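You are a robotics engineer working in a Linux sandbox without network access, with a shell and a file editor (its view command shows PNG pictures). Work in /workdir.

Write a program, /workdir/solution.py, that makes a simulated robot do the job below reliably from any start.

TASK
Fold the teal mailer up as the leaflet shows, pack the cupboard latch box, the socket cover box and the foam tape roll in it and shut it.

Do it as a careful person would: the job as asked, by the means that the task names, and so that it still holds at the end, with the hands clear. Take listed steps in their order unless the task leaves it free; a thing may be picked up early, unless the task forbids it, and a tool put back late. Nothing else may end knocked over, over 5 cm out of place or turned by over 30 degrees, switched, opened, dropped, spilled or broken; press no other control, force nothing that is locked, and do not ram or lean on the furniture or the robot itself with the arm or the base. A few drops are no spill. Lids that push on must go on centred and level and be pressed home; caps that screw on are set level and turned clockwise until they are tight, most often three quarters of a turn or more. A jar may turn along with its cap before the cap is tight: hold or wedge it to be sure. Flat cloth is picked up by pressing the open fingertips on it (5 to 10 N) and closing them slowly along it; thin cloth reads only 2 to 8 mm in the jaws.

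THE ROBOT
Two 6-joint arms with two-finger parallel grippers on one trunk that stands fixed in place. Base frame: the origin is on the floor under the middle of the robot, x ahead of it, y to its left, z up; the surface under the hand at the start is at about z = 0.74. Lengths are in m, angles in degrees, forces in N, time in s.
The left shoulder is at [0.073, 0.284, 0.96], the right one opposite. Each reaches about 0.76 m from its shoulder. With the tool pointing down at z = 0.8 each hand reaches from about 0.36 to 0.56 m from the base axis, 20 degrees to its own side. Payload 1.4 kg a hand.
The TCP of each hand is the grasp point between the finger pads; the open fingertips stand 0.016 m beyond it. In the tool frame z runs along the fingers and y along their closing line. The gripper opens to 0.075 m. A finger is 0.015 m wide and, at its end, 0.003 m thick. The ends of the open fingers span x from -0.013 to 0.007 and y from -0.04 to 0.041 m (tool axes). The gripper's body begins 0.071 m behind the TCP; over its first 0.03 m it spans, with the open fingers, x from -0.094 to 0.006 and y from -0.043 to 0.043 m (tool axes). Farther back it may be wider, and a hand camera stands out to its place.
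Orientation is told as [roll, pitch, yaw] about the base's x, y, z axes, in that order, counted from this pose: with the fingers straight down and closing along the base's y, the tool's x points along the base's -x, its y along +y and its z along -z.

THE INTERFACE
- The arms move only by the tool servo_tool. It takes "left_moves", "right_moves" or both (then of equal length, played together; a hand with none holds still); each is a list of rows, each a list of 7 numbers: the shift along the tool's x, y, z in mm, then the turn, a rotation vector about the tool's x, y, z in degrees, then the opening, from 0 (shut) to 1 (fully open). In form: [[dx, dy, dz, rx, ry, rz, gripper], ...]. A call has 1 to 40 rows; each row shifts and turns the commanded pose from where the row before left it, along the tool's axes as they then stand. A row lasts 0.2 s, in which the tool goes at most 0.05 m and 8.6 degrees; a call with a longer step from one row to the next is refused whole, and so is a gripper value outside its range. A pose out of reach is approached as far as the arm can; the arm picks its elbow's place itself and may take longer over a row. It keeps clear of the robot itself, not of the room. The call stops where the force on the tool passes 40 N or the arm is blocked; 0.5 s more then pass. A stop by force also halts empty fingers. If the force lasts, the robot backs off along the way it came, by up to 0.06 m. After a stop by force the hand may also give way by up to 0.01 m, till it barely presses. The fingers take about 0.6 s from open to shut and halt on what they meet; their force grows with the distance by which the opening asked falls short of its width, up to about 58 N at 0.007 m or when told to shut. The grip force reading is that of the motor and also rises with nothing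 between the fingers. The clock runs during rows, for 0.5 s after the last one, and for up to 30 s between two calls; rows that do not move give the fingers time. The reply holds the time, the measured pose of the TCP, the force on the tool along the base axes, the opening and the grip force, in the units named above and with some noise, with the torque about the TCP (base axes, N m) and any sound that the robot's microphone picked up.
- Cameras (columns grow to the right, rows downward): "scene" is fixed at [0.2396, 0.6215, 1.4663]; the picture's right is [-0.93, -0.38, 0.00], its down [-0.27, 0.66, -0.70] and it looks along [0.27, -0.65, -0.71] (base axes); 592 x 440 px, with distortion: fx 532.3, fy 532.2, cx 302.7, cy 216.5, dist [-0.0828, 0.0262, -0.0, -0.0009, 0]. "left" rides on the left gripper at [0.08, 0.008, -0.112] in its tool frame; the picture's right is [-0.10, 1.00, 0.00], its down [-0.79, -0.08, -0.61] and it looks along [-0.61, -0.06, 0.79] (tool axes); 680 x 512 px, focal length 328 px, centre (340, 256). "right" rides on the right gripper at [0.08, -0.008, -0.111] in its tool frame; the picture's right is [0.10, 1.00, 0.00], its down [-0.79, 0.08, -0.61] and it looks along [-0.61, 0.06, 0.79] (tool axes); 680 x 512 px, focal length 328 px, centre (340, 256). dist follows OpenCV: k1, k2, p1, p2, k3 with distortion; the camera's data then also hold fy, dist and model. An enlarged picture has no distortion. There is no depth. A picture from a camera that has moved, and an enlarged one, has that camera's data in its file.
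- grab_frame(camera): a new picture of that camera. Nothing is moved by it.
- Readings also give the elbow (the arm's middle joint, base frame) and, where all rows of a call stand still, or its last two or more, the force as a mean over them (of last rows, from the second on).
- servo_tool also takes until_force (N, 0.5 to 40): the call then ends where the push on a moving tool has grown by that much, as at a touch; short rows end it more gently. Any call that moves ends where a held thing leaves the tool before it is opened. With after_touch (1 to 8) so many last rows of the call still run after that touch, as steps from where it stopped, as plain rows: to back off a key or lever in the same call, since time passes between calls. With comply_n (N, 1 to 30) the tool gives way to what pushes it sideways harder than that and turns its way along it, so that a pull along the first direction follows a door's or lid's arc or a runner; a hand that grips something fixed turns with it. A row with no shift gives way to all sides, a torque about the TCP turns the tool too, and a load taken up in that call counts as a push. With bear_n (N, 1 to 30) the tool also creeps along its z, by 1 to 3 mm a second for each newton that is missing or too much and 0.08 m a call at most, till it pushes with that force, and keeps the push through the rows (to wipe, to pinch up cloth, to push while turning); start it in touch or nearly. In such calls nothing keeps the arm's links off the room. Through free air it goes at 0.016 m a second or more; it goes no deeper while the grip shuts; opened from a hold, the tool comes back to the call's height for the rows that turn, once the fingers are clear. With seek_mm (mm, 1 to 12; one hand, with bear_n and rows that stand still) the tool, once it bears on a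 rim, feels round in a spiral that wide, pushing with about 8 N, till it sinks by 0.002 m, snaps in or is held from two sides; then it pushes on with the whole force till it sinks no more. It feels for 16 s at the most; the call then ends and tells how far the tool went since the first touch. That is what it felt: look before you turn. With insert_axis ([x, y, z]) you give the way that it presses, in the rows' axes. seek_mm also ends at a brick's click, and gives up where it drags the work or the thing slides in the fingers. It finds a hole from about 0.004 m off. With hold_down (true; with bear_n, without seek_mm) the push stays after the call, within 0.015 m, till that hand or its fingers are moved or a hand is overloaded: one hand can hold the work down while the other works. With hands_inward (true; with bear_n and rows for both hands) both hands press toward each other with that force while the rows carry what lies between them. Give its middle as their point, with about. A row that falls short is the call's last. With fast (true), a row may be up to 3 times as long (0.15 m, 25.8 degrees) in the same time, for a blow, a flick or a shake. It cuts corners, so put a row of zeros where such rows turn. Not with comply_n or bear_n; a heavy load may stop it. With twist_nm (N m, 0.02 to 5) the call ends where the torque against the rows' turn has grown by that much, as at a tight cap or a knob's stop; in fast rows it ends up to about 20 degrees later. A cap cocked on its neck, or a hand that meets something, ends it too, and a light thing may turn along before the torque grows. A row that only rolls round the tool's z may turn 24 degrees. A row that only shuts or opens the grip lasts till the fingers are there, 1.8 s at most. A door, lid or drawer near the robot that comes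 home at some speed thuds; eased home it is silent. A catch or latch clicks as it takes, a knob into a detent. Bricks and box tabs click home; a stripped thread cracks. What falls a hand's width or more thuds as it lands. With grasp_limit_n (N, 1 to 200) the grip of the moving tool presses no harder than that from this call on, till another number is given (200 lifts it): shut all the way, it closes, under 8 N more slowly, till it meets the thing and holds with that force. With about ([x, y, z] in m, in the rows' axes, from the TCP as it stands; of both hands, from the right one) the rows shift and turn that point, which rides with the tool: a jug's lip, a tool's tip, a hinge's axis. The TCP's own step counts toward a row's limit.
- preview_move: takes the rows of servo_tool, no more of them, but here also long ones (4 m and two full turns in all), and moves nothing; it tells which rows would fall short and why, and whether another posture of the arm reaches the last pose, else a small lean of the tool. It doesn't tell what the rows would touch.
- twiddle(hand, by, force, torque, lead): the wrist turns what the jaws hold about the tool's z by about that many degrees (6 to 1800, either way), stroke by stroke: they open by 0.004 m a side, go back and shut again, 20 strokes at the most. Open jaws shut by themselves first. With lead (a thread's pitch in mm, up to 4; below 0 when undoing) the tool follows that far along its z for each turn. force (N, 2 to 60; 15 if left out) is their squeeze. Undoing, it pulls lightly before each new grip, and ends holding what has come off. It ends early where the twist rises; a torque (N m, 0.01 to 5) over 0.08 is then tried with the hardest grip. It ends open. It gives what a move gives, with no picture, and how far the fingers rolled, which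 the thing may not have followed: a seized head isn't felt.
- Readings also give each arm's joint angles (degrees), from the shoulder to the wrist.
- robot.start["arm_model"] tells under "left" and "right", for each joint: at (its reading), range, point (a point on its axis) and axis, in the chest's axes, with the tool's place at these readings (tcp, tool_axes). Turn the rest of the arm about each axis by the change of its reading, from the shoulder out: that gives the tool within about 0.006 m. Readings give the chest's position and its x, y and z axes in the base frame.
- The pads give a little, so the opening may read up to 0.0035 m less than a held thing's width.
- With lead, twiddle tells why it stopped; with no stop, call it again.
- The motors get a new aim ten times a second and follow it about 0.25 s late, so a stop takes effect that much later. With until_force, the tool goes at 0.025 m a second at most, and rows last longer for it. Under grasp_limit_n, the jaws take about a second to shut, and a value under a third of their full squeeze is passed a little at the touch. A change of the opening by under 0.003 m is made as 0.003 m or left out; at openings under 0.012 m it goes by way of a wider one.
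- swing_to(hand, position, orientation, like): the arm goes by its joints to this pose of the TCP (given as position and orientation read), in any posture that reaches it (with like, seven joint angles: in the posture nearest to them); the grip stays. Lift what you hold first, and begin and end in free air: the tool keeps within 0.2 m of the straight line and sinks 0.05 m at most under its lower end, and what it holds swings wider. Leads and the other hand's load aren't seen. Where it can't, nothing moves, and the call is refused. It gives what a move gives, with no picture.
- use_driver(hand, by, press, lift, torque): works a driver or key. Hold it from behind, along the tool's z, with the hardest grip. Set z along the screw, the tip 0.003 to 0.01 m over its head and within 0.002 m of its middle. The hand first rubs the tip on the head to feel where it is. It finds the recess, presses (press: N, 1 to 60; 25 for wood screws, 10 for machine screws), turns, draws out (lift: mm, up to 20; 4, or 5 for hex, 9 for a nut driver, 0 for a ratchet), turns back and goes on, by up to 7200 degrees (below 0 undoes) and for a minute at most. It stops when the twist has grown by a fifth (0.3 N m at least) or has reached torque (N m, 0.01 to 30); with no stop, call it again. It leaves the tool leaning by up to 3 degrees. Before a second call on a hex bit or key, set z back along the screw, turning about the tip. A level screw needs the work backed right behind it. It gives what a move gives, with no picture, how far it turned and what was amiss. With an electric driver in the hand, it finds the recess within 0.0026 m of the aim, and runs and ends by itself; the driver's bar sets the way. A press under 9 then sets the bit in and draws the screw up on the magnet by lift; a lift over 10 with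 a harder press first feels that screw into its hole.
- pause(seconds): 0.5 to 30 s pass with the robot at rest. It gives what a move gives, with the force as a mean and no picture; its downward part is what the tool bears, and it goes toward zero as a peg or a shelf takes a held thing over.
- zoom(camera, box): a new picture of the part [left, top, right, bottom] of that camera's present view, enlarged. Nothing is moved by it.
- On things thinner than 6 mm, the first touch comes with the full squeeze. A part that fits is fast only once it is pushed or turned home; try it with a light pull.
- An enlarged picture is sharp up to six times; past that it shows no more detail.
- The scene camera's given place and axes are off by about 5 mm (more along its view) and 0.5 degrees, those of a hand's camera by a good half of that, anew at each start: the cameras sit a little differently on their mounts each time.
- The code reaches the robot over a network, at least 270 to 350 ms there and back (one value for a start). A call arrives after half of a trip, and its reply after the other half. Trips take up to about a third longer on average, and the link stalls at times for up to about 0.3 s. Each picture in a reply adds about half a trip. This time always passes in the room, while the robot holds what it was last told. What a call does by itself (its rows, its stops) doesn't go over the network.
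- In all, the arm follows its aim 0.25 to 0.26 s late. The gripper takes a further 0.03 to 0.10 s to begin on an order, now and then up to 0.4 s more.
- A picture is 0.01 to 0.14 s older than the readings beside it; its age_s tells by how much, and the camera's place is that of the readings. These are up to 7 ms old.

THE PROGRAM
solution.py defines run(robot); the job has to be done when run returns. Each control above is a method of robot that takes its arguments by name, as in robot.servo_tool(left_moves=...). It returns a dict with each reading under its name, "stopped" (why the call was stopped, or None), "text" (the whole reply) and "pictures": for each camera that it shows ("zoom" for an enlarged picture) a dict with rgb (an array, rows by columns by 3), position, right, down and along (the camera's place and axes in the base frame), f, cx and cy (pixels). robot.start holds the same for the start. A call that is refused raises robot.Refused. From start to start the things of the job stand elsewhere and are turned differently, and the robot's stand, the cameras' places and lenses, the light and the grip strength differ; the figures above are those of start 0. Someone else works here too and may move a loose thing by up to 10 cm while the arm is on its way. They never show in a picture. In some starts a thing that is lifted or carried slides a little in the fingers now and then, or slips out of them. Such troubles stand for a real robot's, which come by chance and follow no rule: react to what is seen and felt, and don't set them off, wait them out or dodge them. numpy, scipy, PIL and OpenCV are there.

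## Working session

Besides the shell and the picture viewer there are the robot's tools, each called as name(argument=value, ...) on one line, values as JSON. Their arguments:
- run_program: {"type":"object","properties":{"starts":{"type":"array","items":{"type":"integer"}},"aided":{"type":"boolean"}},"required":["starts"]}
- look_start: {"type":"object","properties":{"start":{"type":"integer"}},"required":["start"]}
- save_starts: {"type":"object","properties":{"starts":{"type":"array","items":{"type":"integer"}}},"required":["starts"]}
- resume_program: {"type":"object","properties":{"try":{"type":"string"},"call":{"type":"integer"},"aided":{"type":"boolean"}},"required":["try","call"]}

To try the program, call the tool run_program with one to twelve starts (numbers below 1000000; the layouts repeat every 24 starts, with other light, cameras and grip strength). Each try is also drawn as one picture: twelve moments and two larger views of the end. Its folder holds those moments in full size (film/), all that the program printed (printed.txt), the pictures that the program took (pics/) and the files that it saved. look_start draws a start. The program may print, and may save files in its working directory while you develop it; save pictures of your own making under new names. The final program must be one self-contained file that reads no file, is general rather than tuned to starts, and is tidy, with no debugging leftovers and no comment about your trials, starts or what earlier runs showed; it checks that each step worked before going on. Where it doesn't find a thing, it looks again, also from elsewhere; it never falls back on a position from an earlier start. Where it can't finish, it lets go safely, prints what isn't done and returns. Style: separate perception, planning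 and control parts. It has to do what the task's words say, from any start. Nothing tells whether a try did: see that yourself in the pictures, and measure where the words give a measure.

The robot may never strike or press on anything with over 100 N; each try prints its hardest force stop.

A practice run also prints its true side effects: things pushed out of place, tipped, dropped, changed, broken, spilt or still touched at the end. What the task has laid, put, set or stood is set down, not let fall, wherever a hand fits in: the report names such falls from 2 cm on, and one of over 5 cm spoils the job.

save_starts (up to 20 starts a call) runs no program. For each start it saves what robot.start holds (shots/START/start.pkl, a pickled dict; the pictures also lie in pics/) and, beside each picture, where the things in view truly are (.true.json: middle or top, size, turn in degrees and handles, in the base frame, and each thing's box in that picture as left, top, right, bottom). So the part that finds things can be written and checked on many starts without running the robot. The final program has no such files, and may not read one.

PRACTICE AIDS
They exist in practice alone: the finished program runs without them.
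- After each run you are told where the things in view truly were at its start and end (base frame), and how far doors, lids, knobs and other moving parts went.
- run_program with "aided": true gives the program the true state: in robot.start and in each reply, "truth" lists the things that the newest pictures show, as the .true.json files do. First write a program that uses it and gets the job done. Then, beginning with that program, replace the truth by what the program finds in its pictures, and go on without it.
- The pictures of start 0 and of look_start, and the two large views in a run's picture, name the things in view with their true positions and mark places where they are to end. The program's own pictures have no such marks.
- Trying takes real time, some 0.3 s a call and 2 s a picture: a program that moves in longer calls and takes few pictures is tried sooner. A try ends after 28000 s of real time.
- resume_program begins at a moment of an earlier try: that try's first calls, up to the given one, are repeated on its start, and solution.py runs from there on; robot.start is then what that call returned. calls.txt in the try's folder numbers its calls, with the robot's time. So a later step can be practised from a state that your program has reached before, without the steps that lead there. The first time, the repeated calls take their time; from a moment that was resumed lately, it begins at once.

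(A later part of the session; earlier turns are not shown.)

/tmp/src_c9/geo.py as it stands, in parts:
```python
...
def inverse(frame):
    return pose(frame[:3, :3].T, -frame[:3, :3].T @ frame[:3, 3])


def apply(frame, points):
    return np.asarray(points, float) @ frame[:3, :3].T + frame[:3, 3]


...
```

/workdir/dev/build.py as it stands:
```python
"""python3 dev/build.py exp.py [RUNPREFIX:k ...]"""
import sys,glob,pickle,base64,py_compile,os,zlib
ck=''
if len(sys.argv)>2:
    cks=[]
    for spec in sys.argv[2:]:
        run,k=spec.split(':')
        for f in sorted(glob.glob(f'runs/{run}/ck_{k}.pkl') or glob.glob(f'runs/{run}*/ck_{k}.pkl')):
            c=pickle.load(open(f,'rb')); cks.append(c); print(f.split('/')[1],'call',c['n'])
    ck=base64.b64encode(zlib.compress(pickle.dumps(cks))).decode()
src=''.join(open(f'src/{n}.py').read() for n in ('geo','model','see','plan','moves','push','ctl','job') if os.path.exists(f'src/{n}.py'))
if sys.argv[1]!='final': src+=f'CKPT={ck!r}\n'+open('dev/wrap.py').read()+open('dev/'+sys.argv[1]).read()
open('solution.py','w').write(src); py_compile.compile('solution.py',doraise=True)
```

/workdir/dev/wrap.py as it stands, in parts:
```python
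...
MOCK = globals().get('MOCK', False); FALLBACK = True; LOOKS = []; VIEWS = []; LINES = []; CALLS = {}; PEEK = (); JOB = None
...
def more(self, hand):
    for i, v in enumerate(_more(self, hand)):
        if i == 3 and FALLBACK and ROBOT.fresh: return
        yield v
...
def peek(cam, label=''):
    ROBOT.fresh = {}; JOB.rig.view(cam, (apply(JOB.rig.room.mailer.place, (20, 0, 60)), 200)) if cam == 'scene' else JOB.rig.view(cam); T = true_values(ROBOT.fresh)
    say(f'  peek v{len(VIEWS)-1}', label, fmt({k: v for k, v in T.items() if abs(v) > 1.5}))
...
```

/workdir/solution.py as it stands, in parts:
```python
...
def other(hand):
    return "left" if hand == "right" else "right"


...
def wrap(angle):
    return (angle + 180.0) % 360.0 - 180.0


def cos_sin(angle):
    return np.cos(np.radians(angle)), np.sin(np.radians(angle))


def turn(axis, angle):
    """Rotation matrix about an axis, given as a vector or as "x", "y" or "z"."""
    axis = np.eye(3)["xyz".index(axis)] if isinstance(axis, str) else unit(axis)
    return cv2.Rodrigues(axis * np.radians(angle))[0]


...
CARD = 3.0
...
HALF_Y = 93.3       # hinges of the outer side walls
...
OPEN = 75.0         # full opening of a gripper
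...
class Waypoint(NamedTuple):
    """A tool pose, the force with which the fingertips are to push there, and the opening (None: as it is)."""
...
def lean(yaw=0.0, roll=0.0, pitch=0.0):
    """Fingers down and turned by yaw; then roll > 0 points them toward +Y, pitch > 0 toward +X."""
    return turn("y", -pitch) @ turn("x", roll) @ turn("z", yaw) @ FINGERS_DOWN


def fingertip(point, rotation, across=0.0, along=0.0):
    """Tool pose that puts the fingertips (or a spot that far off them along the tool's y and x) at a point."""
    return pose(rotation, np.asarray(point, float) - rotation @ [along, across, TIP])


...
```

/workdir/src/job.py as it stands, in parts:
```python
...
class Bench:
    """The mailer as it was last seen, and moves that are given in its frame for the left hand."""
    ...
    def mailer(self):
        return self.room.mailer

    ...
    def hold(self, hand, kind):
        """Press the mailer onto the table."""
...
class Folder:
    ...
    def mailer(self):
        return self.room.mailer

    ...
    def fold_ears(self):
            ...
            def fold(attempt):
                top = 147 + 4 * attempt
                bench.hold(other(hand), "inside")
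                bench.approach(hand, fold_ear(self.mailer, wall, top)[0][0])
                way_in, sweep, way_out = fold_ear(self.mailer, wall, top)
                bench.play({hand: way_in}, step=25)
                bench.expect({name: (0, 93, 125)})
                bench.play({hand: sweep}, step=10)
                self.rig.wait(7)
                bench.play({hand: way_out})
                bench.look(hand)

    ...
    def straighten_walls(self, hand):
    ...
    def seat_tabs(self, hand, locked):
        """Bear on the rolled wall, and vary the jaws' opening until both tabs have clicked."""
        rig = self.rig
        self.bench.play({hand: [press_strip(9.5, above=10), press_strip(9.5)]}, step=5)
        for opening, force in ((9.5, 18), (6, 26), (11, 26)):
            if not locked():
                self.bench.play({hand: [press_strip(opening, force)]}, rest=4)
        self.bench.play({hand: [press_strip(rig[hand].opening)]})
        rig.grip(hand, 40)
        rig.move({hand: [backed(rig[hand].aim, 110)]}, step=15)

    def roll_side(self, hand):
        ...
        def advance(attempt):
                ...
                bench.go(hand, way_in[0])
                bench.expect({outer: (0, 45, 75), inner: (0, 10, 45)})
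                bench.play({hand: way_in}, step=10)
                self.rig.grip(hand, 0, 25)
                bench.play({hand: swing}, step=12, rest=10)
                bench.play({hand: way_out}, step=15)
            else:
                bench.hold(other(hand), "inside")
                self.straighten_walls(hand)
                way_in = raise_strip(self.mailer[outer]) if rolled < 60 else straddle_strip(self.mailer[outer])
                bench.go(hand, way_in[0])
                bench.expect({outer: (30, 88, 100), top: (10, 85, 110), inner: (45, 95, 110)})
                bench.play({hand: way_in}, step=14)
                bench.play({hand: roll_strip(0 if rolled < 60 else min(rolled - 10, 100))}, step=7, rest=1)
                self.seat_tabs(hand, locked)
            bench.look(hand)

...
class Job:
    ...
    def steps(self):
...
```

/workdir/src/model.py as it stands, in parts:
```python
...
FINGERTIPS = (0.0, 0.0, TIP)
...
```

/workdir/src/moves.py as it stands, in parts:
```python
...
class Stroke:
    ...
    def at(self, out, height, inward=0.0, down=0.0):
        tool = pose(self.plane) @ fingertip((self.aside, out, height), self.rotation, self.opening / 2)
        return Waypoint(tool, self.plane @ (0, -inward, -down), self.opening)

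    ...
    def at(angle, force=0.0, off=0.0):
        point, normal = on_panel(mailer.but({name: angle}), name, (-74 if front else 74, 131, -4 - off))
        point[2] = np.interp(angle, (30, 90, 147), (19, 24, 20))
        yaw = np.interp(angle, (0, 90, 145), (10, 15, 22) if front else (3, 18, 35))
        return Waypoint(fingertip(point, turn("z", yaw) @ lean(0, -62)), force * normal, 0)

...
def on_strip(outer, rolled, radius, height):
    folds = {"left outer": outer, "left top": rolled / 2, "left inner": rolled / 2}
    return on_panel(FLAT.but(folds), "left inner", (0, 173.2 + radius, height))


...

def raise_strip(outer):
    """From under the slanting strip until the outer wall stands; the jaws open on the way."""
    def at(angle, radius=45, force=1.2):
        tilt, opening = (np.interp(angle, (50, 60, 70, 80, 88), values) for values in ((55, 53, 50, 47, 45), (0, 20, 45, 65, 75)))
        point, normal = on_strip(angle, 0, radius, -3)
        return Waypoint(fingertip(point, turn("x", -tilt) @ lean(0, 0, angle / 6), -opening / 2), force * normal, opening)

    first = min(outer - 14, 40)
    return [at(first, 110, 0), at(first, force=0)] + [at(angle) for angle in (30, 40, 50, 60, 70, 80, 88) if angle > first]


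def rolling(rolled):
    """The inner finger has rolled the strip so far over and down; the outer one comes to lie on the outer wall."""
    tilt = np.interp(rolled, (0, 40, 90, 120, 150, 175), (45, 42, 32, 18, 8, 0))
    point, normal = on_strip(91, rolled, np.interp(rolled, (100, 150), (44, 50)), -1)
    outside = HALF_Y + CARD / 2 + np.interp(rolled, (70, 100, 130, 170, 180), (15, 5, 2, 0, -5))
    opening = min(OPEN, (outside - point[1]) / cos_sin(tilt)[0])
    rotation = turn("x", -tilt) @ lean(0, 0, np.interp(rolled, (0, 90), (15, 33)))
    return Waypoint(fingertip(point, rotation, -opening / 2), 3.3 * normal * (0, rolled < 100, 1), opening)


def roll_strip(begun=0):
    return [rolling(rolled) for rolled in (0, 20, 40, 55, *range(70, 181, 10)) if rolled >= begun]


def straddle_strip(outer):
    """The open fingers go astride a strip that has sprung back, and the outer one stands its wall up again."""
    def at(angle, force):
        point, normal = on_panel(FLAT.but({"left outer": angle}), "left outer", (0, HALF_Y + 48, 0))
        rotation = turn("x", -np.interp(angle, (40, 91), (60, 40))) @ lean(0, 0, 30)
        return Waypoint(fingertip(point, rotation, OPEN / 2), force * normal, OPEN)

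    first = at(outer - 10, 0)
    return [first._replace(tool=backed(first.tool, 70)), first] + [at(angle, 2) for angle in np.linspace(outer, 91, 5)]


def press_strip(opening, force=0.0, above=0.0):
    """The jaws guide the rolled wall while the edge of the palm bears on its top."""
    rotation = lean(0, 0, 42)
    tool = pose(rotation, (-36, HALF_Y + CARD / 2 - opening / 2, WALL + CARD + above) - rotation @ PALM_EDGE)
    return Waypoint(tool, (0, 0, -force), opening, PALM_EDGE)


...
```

```bash
cd /workdir; sed -i 's/(15, 5, 2, 0, -5))/(15, 5, 2, 0, -1.4))/' src/moves.py; cat > dev/e1.py <<'E'
_play = Bench.play
def play(self, paths, *a, **k):
    _play(self, paths, *a, **k)
    if STEP in PEEK and not MOCK and len(paths) == 1 and list(paths)[0] not in self.holds: h = list(paths)[0]; peek(h, f'w={self.rig[h].width:.1f} tip={apply(inverse(self.mailer.place) @ self.rig[h].tool, FINGERTIPS).round()}')
Bench.play = play
def run(robot):
    global PEEK
    PEEK=(9,10)
    steps(robot, 10)
E
python3 dev/build.py e1.py && timeout 500 python3 dev/mock.py -q 0 9
```

```text
start 0
   589.2 DONE
   
start 9
   615.5 DONE
   
```

```bash
cd /workdir; python3 dev/build.py e1.py 059_start0:9 059_start9:9 059_start10:9
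```

```text
059_start0 call 407
059_start9 call 417
059_start10 call 405
```

resume_program(try="059_start0", call=407, aided=true)

```text
start 0: the program ran to its end; ended at 1054 s after 335 calls; force stops 4, the hardest at 40 N; side effects: none; picture: runs/062_start0/film.png
truly, at the start (base frame, m): teal mailer middle [0.33, -0.142, 0.741], turned -84.0 degrees; cupboard latch box middle [0.353, 0.232, 0.749], turned -51.0 degrees; teal mailer inside top [0.334, -0.141, 0.743], turned -84.0 degrees; socket cover box middle [0.511, -0.332, 0.748], turned -111.0 degrees; foam tape roll middle [0.357, -0.535, 0.748], turned -3.0 degrees; teal mailer left front ear middle [0.228, -0.039, 0.741], turned to -0.0 degrees (shut 90.0, open 0.0); teal mailer left outer wall middle [0.315, -0.013, 0.741], turned to -0.0 degrees (shut 90.0, open 0.0); teal mailer left wall top middle [0.31, 0.027, 0.741], turned to 0.0 degrees (shut 90.0, open 0.0); teal mailer left inner wall middle [0.306, 0.066, 0.741], turned to 0.0 degrees (shut 90.0, open 0.0); teal mailer front wall middle [0.24, -0.152, 0.741], turned to 0.0 degrees (shut 90.0, open 0.0); teal mailer left back ear middle [0.405, -0.019, 0.741], turned to 0.0 degrees (shut 90.0, open 0.0); teal mailer right front ear middle [0.254, -0.265, 0.741], turned to -0.0 degrees (shut 90.0, open 0.0); teal mailer right outer wall middle [0.344, -0.271, 0.741], turned to -0.0 degrees (shut 90.0, open 0.0); teal mailer right wall top middle [0.349, -0.311, 0.741], turned to 0.0 degrees (shut 90.0, open 0.0); teal mailer back wall middle [0.42, -0.132, 0.741], turned to -0.0 degrees (shut 90.0, open 0.0); teal mailer right inner wall middle [0.353, -0.35, 0.741], turned to 0.0 degrees (shut 90.0, open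 0.0)
truly, at the end (base frame, m): teal mailer middle [0.42, -0.057, 0.741], turned -100.0 degrees; cupboard latch box middle [0.391, 0.44, 0.749], turned 1.0 degrees; teal mailer inside top [0.424, -0.058, 0.743], turned -100.0 degrees; socket cover box middle [0.471, -0.485, 0.748], turned -179.0 degrees; foam tape roll middle [0.357, -0.535, 0.748], turned -3.0 degrees; teal mailer right lid wing middle [0.466, -0.176, 0.865], turned to 0.0 degrees (shut 90.0, open 0.0); teal mailer right inner wall middle [0.385, -0.263, 0.742], turned to -0.0 degrees (shut 90.0, open 0.0); teal mailer right wall top middle [0.391, -0.225, 0.742], turned to 0.0 degrees (shut 90.0, open 0.0); teal mailer right front ear middle [0.371, -0.14, 0.779], turned to 91.2 degrees (shut 90.0, open 0.0); teal mailer right outer wall middle [0.398, -0.185, 0.742], turned to 0.0 degrees (shut 90.0, open 0.0); teal mailer right back ear middle [0.44, -0.154, 0.78], turned to 86.4 degrees (shut 90.0, open 0.0); teal mailer left inner wall middle [0.445, 0.09, 0.829], turned to 59.5 degrees (shut 90.0, open 0.0); teal mailer tuck flap middle [0.485, -0.068, 0.951], turned to -0.7 degrees (shut 90.0, open 0.0); teal mailer left wall top middle [0.446, 0.092, 0.791], turned to -3.4 degrees (shut 90.0, open 0.0); teal mailer lid middle [0.485, -0.068, 0.866], turned to 9.4 degrees (shut 90.0, open 0.0); teal mailer front wall middle [0.363, -0.048, 0.777], turned to 83.3 degrees (shut 90.0, open 0.0)
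truly, parts that move: teal mailer left front ear turns from 90 (shut) to 0 (open) degrees: -0 at the start, -0 to 144.5 on the way, 94.2 at the end; teal mailer left outer wall turns from 90 (shut) to 0 (open) degrees: -0 at the start, -0 to 94.4 on the way, 40.9 at the end; teal mailer left wall top turns from 90 (shut) to 0 (open) degrees: 0 at the start, -17.9 to 53.5 on the way, -3.4 at the end; teal mailer left inner wall turns from 90 (shut) to 0 (open) degrees: 0 at the start, 0 to 128.5 on the way, 59.5 at the end; teal mailer front wall turns from 90 (shut) to 0 (open) degrees: 0 at the start, 0 to 91.6 on the way, 83.3 at the end; teal mailer left back ear turns from 90 (shut) to 0 (open) degrees: 0 at the start, 0 to 138.3 on the way, 90.1 at the end; teal mailer right front ear turns from 90 (shut) to 0 (open) degrees: -0 at the start, -0 to 91.8 on the way, 91.2 at the end; teal mailer right outer wall turns from 90 (shut) to 0 (open) degrees: -0 at the start, -0 to 0.6 on the way, 0 at the end
667 TROUBLE 425 the mailer is not to be made out
698 TROUBLE 444 the mailer is not to be made out
758 TROUBLE 490 a move fell short
822 TROUBLE 545 a move was stopped: stopped in row 4 (left hand): the force on the tool passed its limit at 40 N (the readings are from after the stop); the commanded pose is now the measured one
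883 TROUBLE 598 a move was stopped: stopped in row 5 (left hand): the force on the tool passed its limit at 40 N (the readings are from after the stop); the commanded pose is now the measured one
902 TROUBLE 614 the mailer is not to be made out
951 TROUBLE 656 a move was stopped: stopped in row 4 (left hand): the force on the tool passed its limit at 40 N (the readings are from after the stop); the commanded pose is now the measured one
970 TROUBLE 672 the mailer is not to be made out
1020 TROUBLE 714 a move was stopped: stopped in row 5 (left hand): the force on the tool passed its limit at 40 N (the readings are from after the stop); the commanded pose is now the measured one
1045 TROUBLE 735 a pose is out of the left arm's reach
1052 TROUBLE 742 could not lock the left side wall
1052 FAILED in 9
```

```bash
cd /workdir; cut -c1-200 $(ls -d runs/* | tail -1)/log.txt | head -90
```

```text
640 == 9 roll the left side wall
644 look#0 n410 l1 0.0s [403.   0.   0.] 
646   peek v1 w=40.1 tip=[  5. 235.  16.] RFE=92 front=73 back=63 LFE=98 LBE=91 lid=15 x=407 y=-3
654   lag 415 l at [  0. 201.  64.] short by [-3.  9.  1.]
654   peek v2 w=40.3 tip=[  3. 193.  62.] LI=37 RFE=92 RBE=87 front=73 back=63 LT=17 LBE=91 LFE=98 lid=15 x=407 y=-3
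658   peek v3 w=0.0 tip=[  3. 268.  29.] RFE=92 RBE=87 front=73 LI=15 back=63 LT=2 LFE=98 LBE=91 lid=15 x=407 y=-3
667 TROUBLE 425 the mailer is not to be made out
667 look#1 n425 l4 1.8s [403.   0.   0.] LO=0 LI=15 ERR LI=-5 LO=8
667   fallback
680   peek v8 w=12.2 tip=[ -9. 212.  59.] LI=23 RFE=92 RBE=87 front=73 LT=9 back=63 LO=12 LFE=98 LBE=91 lid=15 x=407 y=-3
682   grip left 2.5
682   peek v9  LI=10 RFE=92 RBE=87 front=73 LT=3 back=63 LO=19 LFE=98 LBE=91 lid=15 x=407 y=-3
689   lag 434 l at [-12. 107. 133.] short by [-5. -8. -2.]
689   peek v10 w=2.5 tip=[ -7. 115. 135.] LI=9 RFE=92 RBE=87 front=73 LT=2 back=63 LO=76 LFE=98 LBE=91 lid=15 x=407 y=-3
692   peek v11 w=29.5 tip=[-10. 205. 143.] RFE=92 RBE=87 front=73 back=63 LI=15 LT=4 LFE=98 LBE=91 lid=15 LO=38 x=408 y=-3
698 TROUBLE 444 the mailer is not to be made out
698 look#2 n444 l4 1.2s [407.  -3.   1.] LO=38 LI=15 ERR LI=-5 LO=6
698   fallback
704   peek v16 w=0.0 tip=[123. 123. 125.] RFE=92 RBE=87 front=73 back=63 LBE=91 LFE=98 LI=15 lid=15 LT=4 x=408 y=-3
708   peek v17 w=0.0 tip=[ 54. 125. 127.] LW=11 RBE=87 RFE=92 back=84 front=73 LI=15 LT=4 LBE=91 lid=16 LO=38 LFE=98 x=408 y=-3
711   peek v18 w=0.0 tip=[ 81. 173. 128.] RBE=87 RFE=92 back=84 front=73 LI=15 LT=4 lid=16 LBE=91 LFE=98 LO=38 x=408 y=-3
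718   peek v19 w=0.0 tip=[-89.  83.  43.] LFE=98 RBE=87 RFE=92 back=83 front=73 LO=64 LT=6 LI=17 lid=16 LBE=91 x=408 y=-3
721   lag 462 l at [-65.  84.  42.] short by [14.  3. -3.]
721   peek v20 w=0.0 tip=[-79.  81.  45.] LFE=98 RBE=87 RFE=92 back=83 front=73 LO=70 LT=5 LI=16 lid=16 LBE=91 x=410 y=-4 yaw=-2
724   peek v21 w=0.0 tip=[-84. 134.  46.] RBE=87 RFE=92 back=83 front=73 LFE=98 LT=5 LO=38 LI=16 lid=16 LBE=91 x=410 y=-4 yaw=-2
732   peek v22 w=74.5 tip=[ -0. 126.  99.] LI=22 LT=8 RBE=87 RFE=92 back=83 front=73 LO=77 LFE=98 LBE=91 lid=16 x=410 y=-4 yaw=-2
740   peek v23 w=28.9 tip=[ 1. 82. 26.] LI=125 LO=90 LFE=90 LT=34 LBE=91 RBE=87 RFE=92 back=83 front=73 lid=16 x=410 y=-4 yaw=-2
743   lag 476 l at [27. 90. 15.] short by [18.  0. -6.]
743   peek v24 w=12.0 tip=[ 8. 90. 21.] LO=90 LI=123 LFE=90 LT=53 LBE=90 RBE=87 RFE=92 back=83 front=73 lid=16 x=412 y=-4 yaw=-3
747   lag 479 l at [27. 90. 15.] short by [17.  0.  2.]
747   peek v25 w=15.2 tip=[ 9. 90. 13.] LO=90 LI=124 LFE=90 LBE=90 LT=49 RBE=87 RFE=92 back=83 front=74 lid=16 x=412 y=-4 yaw=-3
750   lag 482 l at [27. 92. 15.] short by [20. -1.  7.]
750   peek v26 w=15.4 tip=[ 7. 93.  9.] LO=90 LI=124 LFE=90 LBE=90 LT=49 RBE=87 RFE=92 back=83 front=74 lid=16 x=412 y=-4 yaw=-3
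752   lag 485 l at [27. 89. 15.] short by [19. -2.  6.]
752   peek v27 w=15.4 tip=[ 8. 92.  9.] LO=90 LI=124 LFE=90 LBE=90 LT=49 RBE=87 RFE=92 back=83 front=75 lid=16 x=412 y=-5 yaw=-3
755   lag 488 l at [27. 89. 15.] short by [15.  2. -0.]
755   peek v28 w=15.2 tip=[12. 87. 16.] LO=90 LI=124 LFE=90 LBE=90 LT=49 RBE=87 RFE=92 back=83 front=76 lid=16 x=413 y=-5 yaw=-4
758   ~ 490 left hand out of reach, approached as far as the arm can: row 1 (row 1: the arm can't take that pose from this posture; short by 0.0 m and 4.0 degrees)
758 TROUBLE 490 a move fell short
759   peek v29  LO=89 LI=112 LFE=89 LBE=90 LT=37 RBE=87 RFE=92 back=83 front=76 lid=16 x=413 y=-4 yaw=-4
762   lag 494 l at [-27.  83.  69.] short by [-21.   0.   4.]
765   lag 496 l at [-60. 313. 174.] short by [-18.  -5.  -1.]
773 look#3 n503 l3 0.9s [411.  -5.  -4.] back=82 front=76 LO=51 LT=27 LI=73 ERR LT=12 LI=-12 LFE=9
773   fallback
780 look#4 n508 r1 0.0s [414.  -5.  -4.] 
782   peek v34 w=0.0 tip=[  8. -38.  17.] RBE=87 RFE=92 back=83 front=76 lid=16 LBE=90 LFE=86 LO=51 LI=73 x=413 y=-4 yaw=-4
792   peek v35 w=0.0 tip=[120. 125. 125.] RBE=87 RFE=92 back=83 front=76 lid=16 LI=73 LBE=90 LT=27 LFE=86 x=413 y=-4 yaw=-4
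796   peek v36 w=0.0 tip=[ 52. 124. 130.] LW=11 RBE=87 RFE=92 back=83 front=76 LI=73 LT=27 LBE=90 LO=51 lid=16 x=413 y=-4 yaw=-4
798   peek v37 w=0.0 tip=[ 79. 172. 129.] RBE=87 RFE=92 back=83 front=76 LT=27 LI=73 lid=16 LBE=90 LFE=86 x=413 y=-4 yaw=-4
805   peek v38 w=0.0 tip=[-89.  84.  48.] LFE=86 RBE=87 RFE=92 back=83 front=76 LI=73 LO=54 LT=27 lid=16 LBE=90 x=413 y=-4 yaw=-4
807   lag 531 l at [-65.  84.  42.] short by [ 12.   3. -13.]
807   peek v39 w=0.0 tip=[-77.  81.  55.] LFE=86 RBE=87 RFE=92 back=81 front=76 LI=73 LO=58 LT=26 LBE=90 lid=16 x=417 y=-7 yaw=-7
810   peek v40 w=0.0 tip=[-88. 132.  49.] RBE=87 RFE=92 back=81 front=76 LFE=86 LT=26 LO=51 LI=73 lid=16 LBE=90 x=417 y=-7 yaw=-7
816   peek v41 w=74.9 tip=[-0. 66. 68.] LT=26 LI=73 LFE=92 LO=91 RBE=87 LBE=94 RFE=92 back=81 front=76 lid=16 x=417 y=-7 yaw=-7
820   lag 542 l at [-0. 88. 24.] short by [ -1.  19. -35.]
820   peek v42 w=41.8 tip=[ 1. 69. 60.] LI=111 LFE=131 LO=94 RFE=92 RBE=87 LBE=126 back=80 front=82 lid=16 x=417 y=-7 yaw=-7
822   ~ 545 stopped in row 4 (left hand): the force on the tool passed its limit at 40 N (the readings are from after the stop); the commanded pose is now the measured one
822 TROUBLE 545 a move was stopped: stopped in row 4 (left hand): the force on the tool passed its limit at 40 N (the readings are from after the stop); the commanded pose is now the measured one
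824   peek v43  LI=98 LT=16 LFE=102 LO=83 LBE=91 back=80 RBE=87 RFE=92 front=82 lid=16 x=420 y=-13 yaw=-8
832   lag 553 r at [-47. -51. 104.] short by [10.  6. 11.]
835 look#5 n558 l3 1.1s [409. -21.  -3.] back=78 front=82 LO=53 LT=14 LI=73 ERR LT=27 LI=-23 LFE=-13
835   fallback
840 look#6 n561 r1 0.1s [412. -19.  -4.] 
843   peek v48 w=0.0 tip=[  5. -39.  19.] RFE=92 RBE=87 front=82 back=79 lid=16 LFE=98 LBE=91 LO=53 x=411 y=-19 yaw=-3
848   lag 566 r at [  7. -38.   2.] short by [9. 5. 4.]
853   peek v49 w=0.0 tip=[121. 123. 126.] RFE=92 RBE=87 front=82 back=79 LI=73 lid=16 LFE=98 LBE=91 LT=14 x=411 y=-19 yaw=-3
856   peek v50 w=0.0 tip=[ 52. 123. 126.] LW=10 RFE=92 RBE=87 front=82 LI=73 back=84 LT=14 LBE=91 LO=53 lid=16 LFE=98 x=411 y=-19 yaw=-3
859   peek v51 w=0.0 tip=[ 80. 173. 128.] RFE=91 RBE=87 front=82 back=84 LI=73 LT=14 lid=16 LFE=98 LBE=91 x=411 y=-19 yaw=-3
865   peek v52 w=0.0 tip=[-88.  85.  43.] LFE=98 RFE=91 RBE=87 front=82 back=84 LO=60 LT=13 LI=72 LBE=91 lid=16 x=411 y=-19 yaw=-3
868   lag 584 l at [-65.  84.  42.] short by [14.  1. -6.]
868   peek v53 w=0.0 tip=[-79.  83.  48.] LFE=98 RFE=91 RBE=87 front=82 back=83 LO=67 LT=12 LI=67 LBE=91 lid=16 x=413 y=-20 yaw=-6
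871   peek v54 w=0.0 tip=[-87. 138.  44.] RFE=91 RBE=87 front=82 back=83 LFE=98 LT=12 LO=53 LI=67 lid=16 LBE=91 x=414 y=-20 yaw=-6
877   peek v55 w=75.0 tip=[ 0. 66. 69.] LT=14 LI=73 LO=91 LFE=98 RFE=91 LBE=95 RBE=87 front=82 back=83 lid=16 x=414 y=-20 yaw=-6
881   lag 595 l at [ 0. 88. 24.] short by [  2.  18. -36.]
881   peek v56 w=45.4 tip=[-2. 71. 61.] LI=123 LT=-12 LFE=144 LO=91 RFE=91 front=92 RBE=87 LBE=100 back=83 lid=16 x=415 y=-21 yaw=-7
883   ~ 598 stopped in row 5 (left hand): the force on the tool passed its limit at 40 N (the readings are from after the stop); the commanded pose is now the measured one
883 TROUBLE 598 a move was stopped: stopped in row 5 (left hand): the force on the tool passed its limit at 40 N (the readings are from after the stop); the commanded pose is now the measured one
884   peek v57  LI=104 LT=13 LFE=98 LO=82 LBE=91 RFE=91 front=84 RBE=87 back=82 lid=16 x=420 y=-28 yaw=-9
892   lag 606 r at [-47. -51. 104.] short by [9. 5. 9.]
902 TROUBLE 614 the mailer is not to be made out
902 look#7 n614 l4 1.5s [412. -19.  -4.] back=81 front=84 LO=53 LT=4 LI=73 ERR LT=81 LI=22 LO=35 front=4 back=7 y=12
902   fallback
908 look#8 n619 r1 0.0s [412. -32.  -5.] 
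911   peek v63 w=0.0 tip=[  3. -34.  16.] RFE=91 front=84 RBE=87 back=81 lid=16 LFE=96 LBE=91 LO=53 LI=73 x=411 y=-31 yaw=-5
916   lag 624 r at [  7. -38.   2.] short by [11.  1.  6.]
920   peek v64 w=0.0 tip=[124. 127. 126.] RFE=91 front=84 RBE=87 back=81 lid=16 LI=73 LFE=96 LBE=91 LT=4 x=411 y=-31 yaw=-5
924   peek v65 w=0.0 tip=[ 52. 126. 128.] LW=8 RFE=91 front=84 RBE=87 LI=73 back=85 LT=4 LBE=91 LO=53 lid=16 LFE=96 x=411 y=-31 yaw=-5
927   peek v66 w=0.0 tip=[ 82. 176. 131.] RFE=91 front=84 RBE=87 back=84 LI=73 LT=4 lid=16 LFE=95 LBE=91 x=411 y=-31 yaw=-5
933   peek v67 w=0.0 tip=[-87.  86.  46.] LFE=95 RFE=91 front=84 RBE=87 back=84 LO=57 LT=3 LI=73 LBE=91 lid=16 x=411 y=-31 yaw=-5
936   lag 642 l at [-65.  84.  42.] short by [ 12.   1. -10.]
```

```bash
cd /workdir; python3 - <<'E'
def sub(f,a,b,n=1):
    s=open(f).read(); assert s.count(a)>=1,(f,a); open(f,'w').write(s.replace(a,b))
sub('src/job.py','''                self.straighten_walls(hand)
                way_in = raise_strip''','''                way_in = raise_strip''')
sub('src/job.py','''                bench.hold(other(hand), "inside")
                way_in, lift, way_out = lift_strip''','''                bench.hold(other(hand), "inside")
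                self.straighten_walls(hand)
                way_in, lift, way_out = lift_strip''')
sub('src/moves.py','''    point, normal = on_strip(91, rolled, np.interp(rolled, (100, 150), (44, 50)), -1)
''','''    radius = np.interp(rolled, (0, 60, 150), (22, 28, 52))
    point, normal = on_strip(91, rolled, radius, -1)
    push = 150 / radius * (normal + 0.6 * turn("x", -90) @ normal)
''')
sub('src/moves.py','''3.3 * normal * (0, rolled < 100, 1), opening)''','''push * (0, rolled < 100, 1), opening)''')
sub('src/moves.py','''    def at(angle, radius=45, force=1.2):''','''    def at(angle, radius=24, force=1.5):''')
sub('src/moves.py','''    first = min(outer - 14, 40)
    return [at(first, 110, 0), at(first, force=0)]''','''    first = min(outer - 18, 40)
    return [at(first, 100, 0), at(first, force=0)]''')
E
cat > dev/e1.py <<'E'
_play = Bench.play
def play(self, paths, *a, **k):
    h = list(paths)[0]
    for part in ([paths[h][:3], paths[h][3:7], paths[h][7:11], paths[h][11:]] if len(paths[h]) == 16 else [None]):
        _play(self, {h: part} if part else paths, *a, **k)
        if STEP in PEEK and not MOCK and len(paths) == 1 and h not in self.holds and self.mailer[h + ' outer'] > 80: peek(h, f'w={self.rig[h].width:.1f} tip={apply(inverse(self.mailer.place) @ self.rig[h].tool, FINGERTIPS).round()}')
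Bench.play = play
_ensure = Bench.ensure
Bench.ensure = lambda self, what, done, action, tries=3: _ensure(self, what, done, action, min(tries, 3))
def run(robot):
    global PEEK
    PEEK=(9,10)
    steps(robot, 10)
E
python3 dev/build.py e1.py 059_start0:9 059_start9:9 059_start10:9; python3 - <<'E'
import sys,types
M=types.ModuleType('s'); exec(open('solution.py').read(),M.__dict__)
import numpy as np
for r in (0,40,90,120,170,180):
    w=M.rolling(r); print(r, M.apply(w.tool,(0,-w.opening/2,16)).round(), np.round(w.push,1), round(w.opening,1))
E
cat dev/t9.py; sed -n '/^def track/,/^def /p' src/see.py; sed -n '/^def settle/,/^def track/p' src/see.py; (python3 dev/t9.py 062_start0:1,2 > /tmp/t9.out 2>&1 &)
```

```text
059_start0 call 407
059_start9 call 417
059_start10 call 405
0 [  0.  94. 103.] [ 0.  -6.9  4. ] 22.3
40 [  0.  74. 102.] [ 0.  -6.6 -1.2] 47.7
90 [ 0. 51. 81.] [ 0.  -2.4 -4.2] 61.4
120 [ 0. 47. 57.] [ 0.  0. -4.] 53.4
170 [ 0. 75. 24.] [ 0.   0.  -2.2] 20.3
180 [ 0. 84. 22.] [ 0.   0.  -1.7] 9.9
"""offline replay of looks: python3 dev/t9.py [-a] RUN[:i,j] ..."""
exec(open('/workdir/dev/load.py').read())
ALL='-a' in sys.argv
def abbr(n): return n if ' ' not in n else ''.join(w[0] for w in n.split()).upper()
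for spec in [a for a in sys.argv[1:] if a!='-a']:
    run,_,sel=spec.partition(':')
    for d in sorted(glob.glob(f'runs/{run}') or glob.glob(f'runs/{run}*')):
        L,view=load(d); nv=0;tot=0
        for i,r in enumerate(L['looks']):
            if sel and str(i) not in sel.split(','): continue
            vs=[view(k) for k in range(r['first'],r['last'])]; t0=time.time(); fit=None
            for n in range(min(r['least'],len(vs)),len(vs)+1):
                fit=track(vs[:n],Mailer(r['guess']),r['doubt'],r['spans'])
                if fit: break
            f=fit or settle(vs,Mailer(r['guess']),r['doubt'],r['spans']); T=r['truth']
            err={k:(f.mailer[k]-v if k in 'xy' else wrap(f.mailer[k]-v)) for k,v in T.items()}
            bad={k:e for k,e in err.items() if abs(e)>{'x':4,'y':4,'yaw':2}.get(k,4)}; tot+=1; nv+=n-r['least']
            if bad or not fit or ALL or sel: print(d[5:],i,'st',r['step'],'OK ' if fit else 'BAD',n,'hits',f.hits(),'doubt',f.doubt[:3],{abbr(k):round(float(f.doubt[Mailer.KEYS[k]]),1) for k in r['spans']},' '.join(f'{abbr(k)}={e:.0f}({T[k]:.0f})' for k,e in bad.items()),f'{time.time()-t0:.1f}s')
        print(d,tot,'looks, extra views',nv)
def track(views, guess, doubt, spans):
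    """The mailer as these views show it, or None if they leave it in doubt."""
    fits = []
    for wide in (None, False, True):
        fits.append(settle(views, guess if wide is None else place_by_area(views, guess, wide), doubt, spans))
        best = max(fits, key=lambda fit: agreement(fit.mailer, fit.views))
        found, expected = best.hits()
        if found > 0.75 * expected or (wide is not None and found > 0.6 * expected):
            sure = np.all(best.doubt[:3] < (2, 2, 1)) and all(best.doubt[Mailer.KEYS[key]] < (15 if "top" in key or "inner" in key else 5) for key in spans)
            return best if sure else None
    return None


CELL, PLAN_RIGHT, PLAN_SHAPE = 4.0, -700.0, (225, 350)  # plans of the table: rows run along x, columns along y


def plan_points(height):
def settle(views, guess, doubt, spans):
    """A fit in which the folds with a span have been searched all over it."""
    fit = Fit(views, guess, doubt, reaches=(16, 10, 6, 4))
    together = [fit.mailer.but({key: low + share * (high - low) for key, (low, high) in spans.items()}) for share in np.linspace(0, 1, 12)]
    mailer = max([fit.mailer] + together * (len(spans) > 1), key=lambda tried: agreement(tried, fit.views))
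    for key in list(spans) * min(2, len(spans)):
        angles = np.r_[mailer[key], np.linspace(*spans[key], 22)]
        mailer = max((mailer.but({key: angle}) for angle in angles), key=lambda tried: agreement(tried, fit.views))
    return Fit(views, guess, doubt, mailer, reaches=(10, 6, 4, 3, 3))


def track(views, guess, doubt, spans):
```

```bash
cd /workdir; sed -i 's/(0, 20, 45, 65, 75)))/(0, 6, 12, 18, 22)))/' src/moves.py; python3 dev/build.py e1.py 059_start0:9 059_start9:9 059_start10:9
```

```text
059_start0 call 407
059_start9 call 417
059_start10 call 405
```

resume_program(try="059_start0", call=407, aided=true)

```text
start 0: the program ran to its end; ended at 750 s after 81 calls; force stops 0; side effects: none; picture: runs/063_start0/film.png
truly, at the start (base frame, m): teal mailer middle [0.33, -0.142, 0.741], turned -84.0 degrees; cupboard latch box middle [0.353, 0.232, 0.749], turned -51.0 degrees; teal mailer inside top [0.334, -0.141, 0.743], turned -84.0 degrees; socket cover box middle [0.511, -0.332, 0.748], turned -111.0 degrees; foam tape roll middle [0.357, -0.535, 0.748], turned -3.0 degrees; teal mailer left front ear middle [0.228, -0.039, 0.741], turned to -0.0 degrees (shut 90.0, open 0.0); teal mailer left outer wall middle [0.315, -0.013, 0.741], turned to -0.0 degrees (shut 90.0, open 0.0); teal mailer left wall top middle [0.31, 0.027, 0.741], turned to 0.0 degrees (shut 90.0, open 0.0); teal mailer left inner wall middle [0.306, 0.066, 0.741], turned to 0.0 degrees (shut 90.0, open 0.0); teal mailer front wall middle [0.24, -0.152, 0.741], turned to 0.0 degrees (shut 90.0, open 0.0); teal mailer left back ear middle [0.405, -0.019, 0.741], turned to 0.0 degrees (shut 90.0, open 0.0); teal mailer right front ear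 middle [0.254, -0.265, 0.741], turned to -0.0 degrees (shut 90.0, open 0.0); teal mailer right outer wall middle [0.344, -0.271, 0.741], turned to -0.0 degrees (shut 90.0, open 0.0); teal mailer right wall top middle [0.349, -0.311, 0.741], turned to 0.0 degrees (shut 90.0, open 0.0); teal mailer back wall middle [0.42, -0.132, 0.741], turned to -0.0 degrees (shut 90.0, open 0.0); teal mailer right inner wall middle [0.353, -0.35, 0.741], turned to 0.0 degrees (shut 90.0, open 0.0)
truly, at the end (base frame, m): teal mailer middle [0.383, 0.029, 0.741], turned -76.0 degrees; cupboard latch box middle [0.391, 0.44, 0.749], turned 1.0 degrees; teal mailer inside top [0.387, 0.03, 0.743], turned -76.0 degrees; socket cover box middle [0.471, -0.485, 0.748], turned -179.0 degrees; foam tape roll middle [0.357, -0.535, 0.748], turned -3.0 degrees; teal mailer left inner wall middle [0.351, 0.164, 0.828], turned to 28.2 degrees (shut 90.0, open 0.0); teal mailer left lid wing middle [0.427, 0.152, 0.864], turned to 0.5 degrees (shut 90.0, open 0.0); teal mailer left wall top middle [0.348, 0.175, 0.792], turned to 42.4 degrees (shut 90.0, open 0.0); teal mailer left outer wall middle [0.355, 0.147, 0.765], turned to 39.5 degrees (shut 90.0, open 0.0); teal mailer right inner wall middle [0.433, -0.174, 0.742], turned to -0.0 degrees (shut 90.0, open 0.0); teal mailer left front ear middle [0.325, 0.109, 0.781], turned to 87.0 degrees (shut 90.0, open 0.0); teal mailer right wall top middle [0.423, -0.136, 0.742], turned to 0.0 degrees (shut 90.0, open 0.0); teal mailer right front ear middle [0.368, -0.074, 0.781], turned to 74.0 degrees (shut 90.0, open 0.0); teal mailer tuck flap middle [0.455, 0.047, 0.95], turned to -0.8 degrees (shut 90.0, open 0.0); teal mailer right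 lid wing middle [0.479, -0.06, 0.864], turned to 0.0 degrees (shut 90.0, open 0.0); teal mailer lid middle [0.453, 0.046, 0.865], turned to 12.3 degrees (shut 90.0, open 0.0)
truly, parts that move: teal mailer left front ear turns from 90 (shut) to 0 (open) degrees: -0 at the start, -0 to 106.4 on the way, 87 at the end; teal mailer left outer wall turns from 90 (shut) to 0 (open) degrees: -0 at the start, -0 to 91.8 on the way, 39.5 at the end; teal mailer left wall top turns from 90 (shut) to 0 (open) degrees: 0 at the start, 0 to 90.9 on the way, 42.4 at the end; teal mailer left inner wall turns from 90 (shut) to 0 (open) degrees: 0 at the start, 0 to 65.8 on the way, 28.2 at the end; teal mailer front wall turns from 90 (shut) to 0 (open) degrees: 0 at the start, 0 to 92.5 on the way, 77.7 at the end; teal mailer left back ear turns from 90 (shut) to 0 (open) degrees: 0 at the start, 0 to 103.3 on the way, 86.9 at the end; teal mailer right front ear turns from 90 (shut) to 0 (open) degrees: -0 at the start, -0 to 91.8 on the way, 74 at the end; teal mailer right outer wall turns from 90 (shut) to 0 (open) degrees: -0 at the start, -0 to 0.2 on the way, 0 at the end
703 TROUBLE 450 the mailer is not to be made out
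735 TROUBLE 475 a move was stopped: stopped in row 7 (left hand): the arm was blocked (hand on something outside); the commanded pose is now the measured one
749 TROUBLE 488 could not lock the left side wall
749 FAILED in 9
```

```bash
cd /workdir; cut -c1-170 $(ls -d runs/* | tail -1)/log.txt | head -70; cat /tmp/t9.out
```

```text
640 == 9 roll the left side wall
663 look#0 n426 l1 0.3s [403.   0.   0.] back=84 front=84 ERR x=-4
676 look#1 n434 l2 0.8s [404.  -1.   1.] LO=0 LI=14 ERR LI=5
688   grip left 2.7
688   peek v3  LI=9 RFE=92 RBE=87 back=83 front=84 LT=3 LO=18 lid=16 LFE=98 LBE=91 x=407 y=-3
694   lag 442 l at [-12. 107. 133.] short by [ -6. -10.  -2.]
703 TROUBLE 450 the mailer is not to be made out
703 look#2 n450 l4 2.1s [404.  -1.   1.] LO=36 LI=14 ERR LI=-4 LT=-5 LO=9
703   fallback
713   peek v8 w=21.9 tip=[  2. 105.  97.] LI=18 LT=7 RFE=92 RBE=87 back=83 front=84 LO=83 LFE=98 LBE=91 lid=16 x=407 y=-3
716   lag 457 l at [ 0. 92. 86.] short by [  1.  24. -20.]
716   peek v9 w=47.7 tip=[ -1.  68. 106.] LI=27 LT=17 RFE=92 RBE=87 back=83 front=84 LO=91 LFE=102 LBE=100 lid=16 x=407 y=-3
719   lag 460 l at [-0. 77. 65.] short by [ -5.  26. -26.]
719   peek v10 w=61.2 tip=[ 5. 51. 91.] LT=78 LI=34 RFE=92 RBE=87 back=83 front=84 LO=92 LFE=106 LBE=103 lid=16 x=407 y=-3
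721   lag 463 l at [ 0. 73. 42.] short by [-12.  24. -21.]
721   peek v11 w=49.6 tip=[12. 49. 63.] LI=55 LT=89 LO=89 RFE=92 LFE=91 LBE=91 RBE=87 back=83 front=84 lid=16 x=408 y=-3
724   lag 466 l at [ 0. 88. 22.] short by [-15.  25. -15.]
724   peek v12 w=8.7 tip=[15. 64. 38.] LI=66 LO=89 LT=90 LBE=89 LFE=89 RFE=92 RBE=87 back=83 front=84 lid=16 x=408 y=-3
727   lag 469 l at [27. 90. 15.] short by [-10.  33. -19.]
727   peek v13 w=8.7 tip=[37. 57. 35.] LI=59 LBE=89 LO=89 LT=90 RFE=92 RBE=87 back=83 LFE=89 front=84 lid=12 x=408 y=-3
731   lag 472 l at [27. 90. 15.] short by [-8. 34. -9.]
731   peek v14 w=8.4 tip=[35. 56. 25.] LI=59 LBE=89 LO=89 LT=91 back=84 RFE=92 RBE=87 LFE=89 front=84 lid=12 x=408 y=-3
735   ~ 475 stopped in row 7 (left hand): the arm was blocked (hand on something outside); the commanded pose is now the measured one
735 TROUBLE 475 a move was stopped: stopped in row 7 (left hand): the arm was blocked (hand on something outside); the commanded pose is now the measured one
736   peek v15  LI=60 back=84 RFE=92 RBE=87 LBE=89 LO=88 LT=81 front=84 LFE=89 lid=13 x=409 y=14
738   lag 479 l at [-4. 48. 70.] short by [ 5. -9.  9.]
743   lag 481 l at [-59. 313. 174.] short by [ 5. -3. -9.]
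746   lag 483 r at [-47. -51. 104.] short by [ 8.  7. 10.]
749 look#3 n488 l3 2.1s [382.  30.  14.] LO=40 LT=42 LI=28 ERR LI=20 LT=-12 LBE=4 LFE=11 RFE=16
749   fallback
749 TROUBLE 488 could not lock the left side wall
749 FAILED in 9 
062_start0 1 st 9 OK  4 hits (521, 715) doubt [1.  1.  0.2] {'LO': 0.8, 'LI': 7.2} LI=9(15) 3.2s
062_start0 2 st 9 OK  4 hits (411, 520) doubt [1.1 1.  0.2] {'LO': 0.7, 'LI': 1.6}  1.6s
runs/062_start0 2 looks, extra views 4
```

```bash
cd /workdir; python3 - <<'E'
def sub(f,a,b,n=1):
    s=open(f).read(); assert s.count(a)>=1,(f,a); open(f,'w').write(s.replace(a,b))
s=open('src/moves.py').read()
a=s.index('def raise_strip('); b=s.index('def straddle_strip(')
s=s[:a]+'''def raise_strip(outer):
    """From under the slanting strip until the outer wall stands; the jaws open on the way."""
    def at(angle, radius=13, force=2.0):
        tilt, opening = np.interp(angle, (40, 60, 88), (60, 55, 45)), np.interp(angle, (50, 88), (0, 60))
        point, normal = on_strip(angle, 0, radius, -3)
        return Waypoint(fingertip(point, turn("x", -tilt) @ lean(0, 0, angle / 6), -opening / 2), force * normal, opening)

    first = min(outer - 16, 40)
    return [at(first, 100, 0), at(first, force=0)] + [at(angle) for angle in (30, 40, 50, 60, 70, 80, 88) if angle > first]


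def rolling(rolled):
    """The inner finger has rolled the strip so far over and down; the outer one comes to lie on the outer wall.

    The finger begins close to the creases, so that the first of them is the first to give way.
    """
    tilt = np.interp(rolled, (0, 40, 90, 120, 150, 175), (45, 42, 32, 18, 8, 0))
    radius = np.interp(rolled, (0, 40, 60, 100, 150), (13, 16, 25, 44, 52))
    point, normal = on_strip(91, rolled, radius, -1)
    point[0] = np.interp(rolled, (100, 160), (0, 26))
    outside = HALF_Y + CARD / 2 + np.interp(rolled, (40, 70, 100, 130, 170, 180), (40, 20, 5, 2, 0, -1.4))
    opening = min(OPEN, (outside - point[1]) / cos_sin(tilt)[0])
    rotation = turn("x", -tilt) @ lean(0, 0, np.interp(rolled, (0, 90, 160), (15, 33, 42)))
    return Waypoint(fingertip(point, rotation, -opening / 2), 130 / (radius + 7) * normal * (0, rolled < 100, 1), opening)


def roll_strip(begun=0):
    return [rolling(rolled) for rolled in (0, 20, 40, 55, *range(70, 181, 10)) if rolled >= begun]


'''+s[b:]
open('src/moves.py','w').write(s)
sub('src/moves.py','''    folds = {"left outer": outer, "left top": rolled / 2, "left inner": rolled / 2}''','''    top = min(0.7 * rolled, 88)
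    folds = {"left outer": outer, "left top": top, "left inner": rolled - top}''')
sub('src/job.py',"[press_strip(9.5, above=10), press_strip(9.5)]","[press_strip(9.5)]")
sub('dev/wrap.py','if i == 3 and FALLBACK','if i == 5 and FALLBACK')
E
python3 dev/build.py e1.py 059_start0:9 059_start9:9 059_start10:9; python3 - <<'E'
import sys,types
M=types.ModuleType('s'); exec(open('solution.py').read(),M.__dict__)
import numpy as np
for r in (0,20,40,55,70,90,120,170,180):
    w=M.rolling(r); print(r, M.apply(w.tool,(0,-w.opening/2,16)).round(),M.apply(w.tool,(0,w.opening/2,16)).round(), np.round(w.push,1), round(w.opening,1))
E
```

```text
059_start0 call 407
059_start9 call 417
059_start10 call 405
0 [ 0. 94. 94.] [  0. 135.  54.] [ 0.  -6.5 -0.1] 57.4
20 [ 0. 87. 96.] [  0. 135.  51.] [ 0.  -5.6 -2.2] 65.4
40 [ 0. 80. 94.] [  0. 135.  45.] [ 0.  -4.3 -3.7] 73.6
55 [ 0. 70. 95.] [  0. 125.  50.] [ 0.  -2.4 -3.6] 70.3
70 [ 0. 59. 91.] [  0. 115.  51.] [ 0.  -1.2 -3.3] 68.4
90 [ 0. 47. 79.] [  0. 105.  43.] [ 0.   0.  -2.8] 68.7
120 [ 9. 43. 53.] [ 9. 98. 35.] [ 0.   0.  -2.1] 57.2
170 [26. 75. 24.] [26. 95. 23.] [ 0.   0.  -0.3] 20.3
180 [26. 84. 23.] [26. 93. 23.] [0. 0. 0.] 9.9
```

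resume_program(try="059_start0", call=407, aided=true)

```text
start 0: the program ran to its end; ended at 860 s after 148 calls; force stops 0; side effects: kit mailer is still touched; kit mailer flap is still touched; picture: runs/064_start0/film.png
truly, at the start (base frame, m): teal mailer middle [0.33, -0.142, 0.741], turned -84.0 degrees; cupboard latch box middle [0.353, 0.232, 0.749], turned -51.0 degrees; teal mailer inside top [0.334, -0.141, 0.743], turned -84.0 degrees; socket cover box middle [0.511, -0.332, 0.748], turned -111.0 degrees; foam tape roll middle [0.357, -0.535, 0.748], turned -3.0 degrees; teal mailer left front ear middle [0.228, -0.039, 0.741], turned to -0.0 degrees (shut 90.0, open 0.0); teal mailer left outer wall middle [0.315, -0.013, 0.741], turned to -0.0 degrees (shut 90.0, open 0.0); teal mailer left wall top middle [0.31, 0.027, 0.741], turned to 0.0 degrees (shut 90.0, open 0.0); teal mailer left inner wall middle [0.306, 0.066, 0.741], turned to 0.0 degrees (shut 90.0, open 0.0); teal mailer front wall middle [0.24, -0.152, 0.741], turned to 0.0 degrees (shut 90.0, open 0.0); teal mailer left back ear middle [0.405, -0.019, 0.741], turned to 0.0 degrees (shut 90.0, open 0.0); teal mailer right front ear middle [0.254, -0.265, 0.741], turned to -0.0 degrees (shut 90.0, open 0.0); teal mailer right outer wall middle [0.344, -0.271, 0.741], turned to -0.0 degrees (shut 90.0, open 0.0); teal mailer right wall top middle [0.349, -0.311, 0.741], turned to 0.0 degrees (shut 90.0, open 0.0); teal mailer back wall middle [0.42, -0.132, 0.741], turned to -0.0 degrees (shut 90.0, open 0.0); teal mailer right inner wall middle [0.353, -0.35, 0.741], turned to 0.0 degrees (shut 90.0, open 0.0)
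truly, at the end (base frame, m): teal mailer middle [0.412, 0.001, 0.741], turned -93.0 degrees; socket cover box middle [0.471, -0.485, 0.748], turned -179.0 degrees; foam tape roll middle [0.357, -0.535, 0.748], turned -3.0 degrees; teal mailer left inner wall middle [0.416, 0.088, 0.778], turned to 85.9 degrees (shut 90.0, open 0.0); teal mailer left outer wall middle [0.416, 0.095, 0.778], turned to 89.6 degrees (shut 90.0, open 0.0); teal mailer left front ear middle [0.385, 0.093, 0.777], turned to 89.5 degrees (shut 90.0, open 0.0); teal mailer left back ear middle [0.447, 0.09, 0.777], turned to 89.5 degrees (shut 90.0, open 0.0); teal mailer front wall middle [0.357, 0.004, 0.778], turned to 88.3 degrees (shut 90.0, open 0.0); teal mailer back wall middle [0.467, -0.002, 0.778], turned to 87.9 degrees (shut 90.0, open 0.0); teal mailer left wall top middle [0.416, 0.091, 0.814], turned to 93.6 degrees (shut 90.0, open 0.0); teal mailer right inner wall middle [0.402, -0.19, 0.799], turned to 14.6 degrees (shut 90.0, open 0.0); teal mailer lid middle [0.459, -0.001, 0.866], turned to 11.8 degrees (shut 90.0, open 0.0); teal mailer right lid wing middle [0.453, -0.11, 0.865], turned to 1.4 degrees (shut 90.0, open 0.0); teal mailer right front ear middle [0.376, -0.086, 0.777], turned to 91.6 degrees (shut 90.0, open 0.0); teal mailer right back ear middle [0.438, -0.091, 0.777], turned to 86.9 degrees (shut 90.0, open 0.0); teal mailer right wall top middle [0.404, -0.162, 0.773], turned to 5.6 degrees (shut 90.0, open 0.0)
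truly, parts that move: teal mailer left front ear turns from 90 (shut) to 0 (open) degrees: -0 at the start, -0 to 97.7 on the way, 89.5 at the end; teal mailer left outer wall turns from 90 (shut) to 0 (open) degrees: -0 at the start, -0 to 91 on the way, 89.6 at the end; teal mailer left wall top turns from 90 (shut) to 0 (open) degrees: 0 at the start, 0 to 94.5 on the way, 93.6 at the end; teal mailer left inner wall turns from 90 (shut) to 0 (open) degrees: 0 at the start, 0 to 109.1 on the way, 85.9 at the end; teal mailer front wall turns from 90 (shut) to 0 (open) degrees: 0 at the start, 0 to 92.5 on the way, 88.3 at the end; teal mailer left back ear turns from 90 (shut) to 0 (open) degrees: 0 at the start, 0 to 97 on the way, 89.5 at the end; teal mailer right front ear turns from 90 (shut) to 0 (open) degrees: -0 at the start, -0 to 91.8 on the way, 91.6 at the end; teal mailer right outer wall turns from 90 (shut) to 0 (open) degrees: -0 at the start, -0 to 53 on the way, 53 at the end
859 TROUBLE 555 could not lock the right side wall
859 FAILED in 10
```

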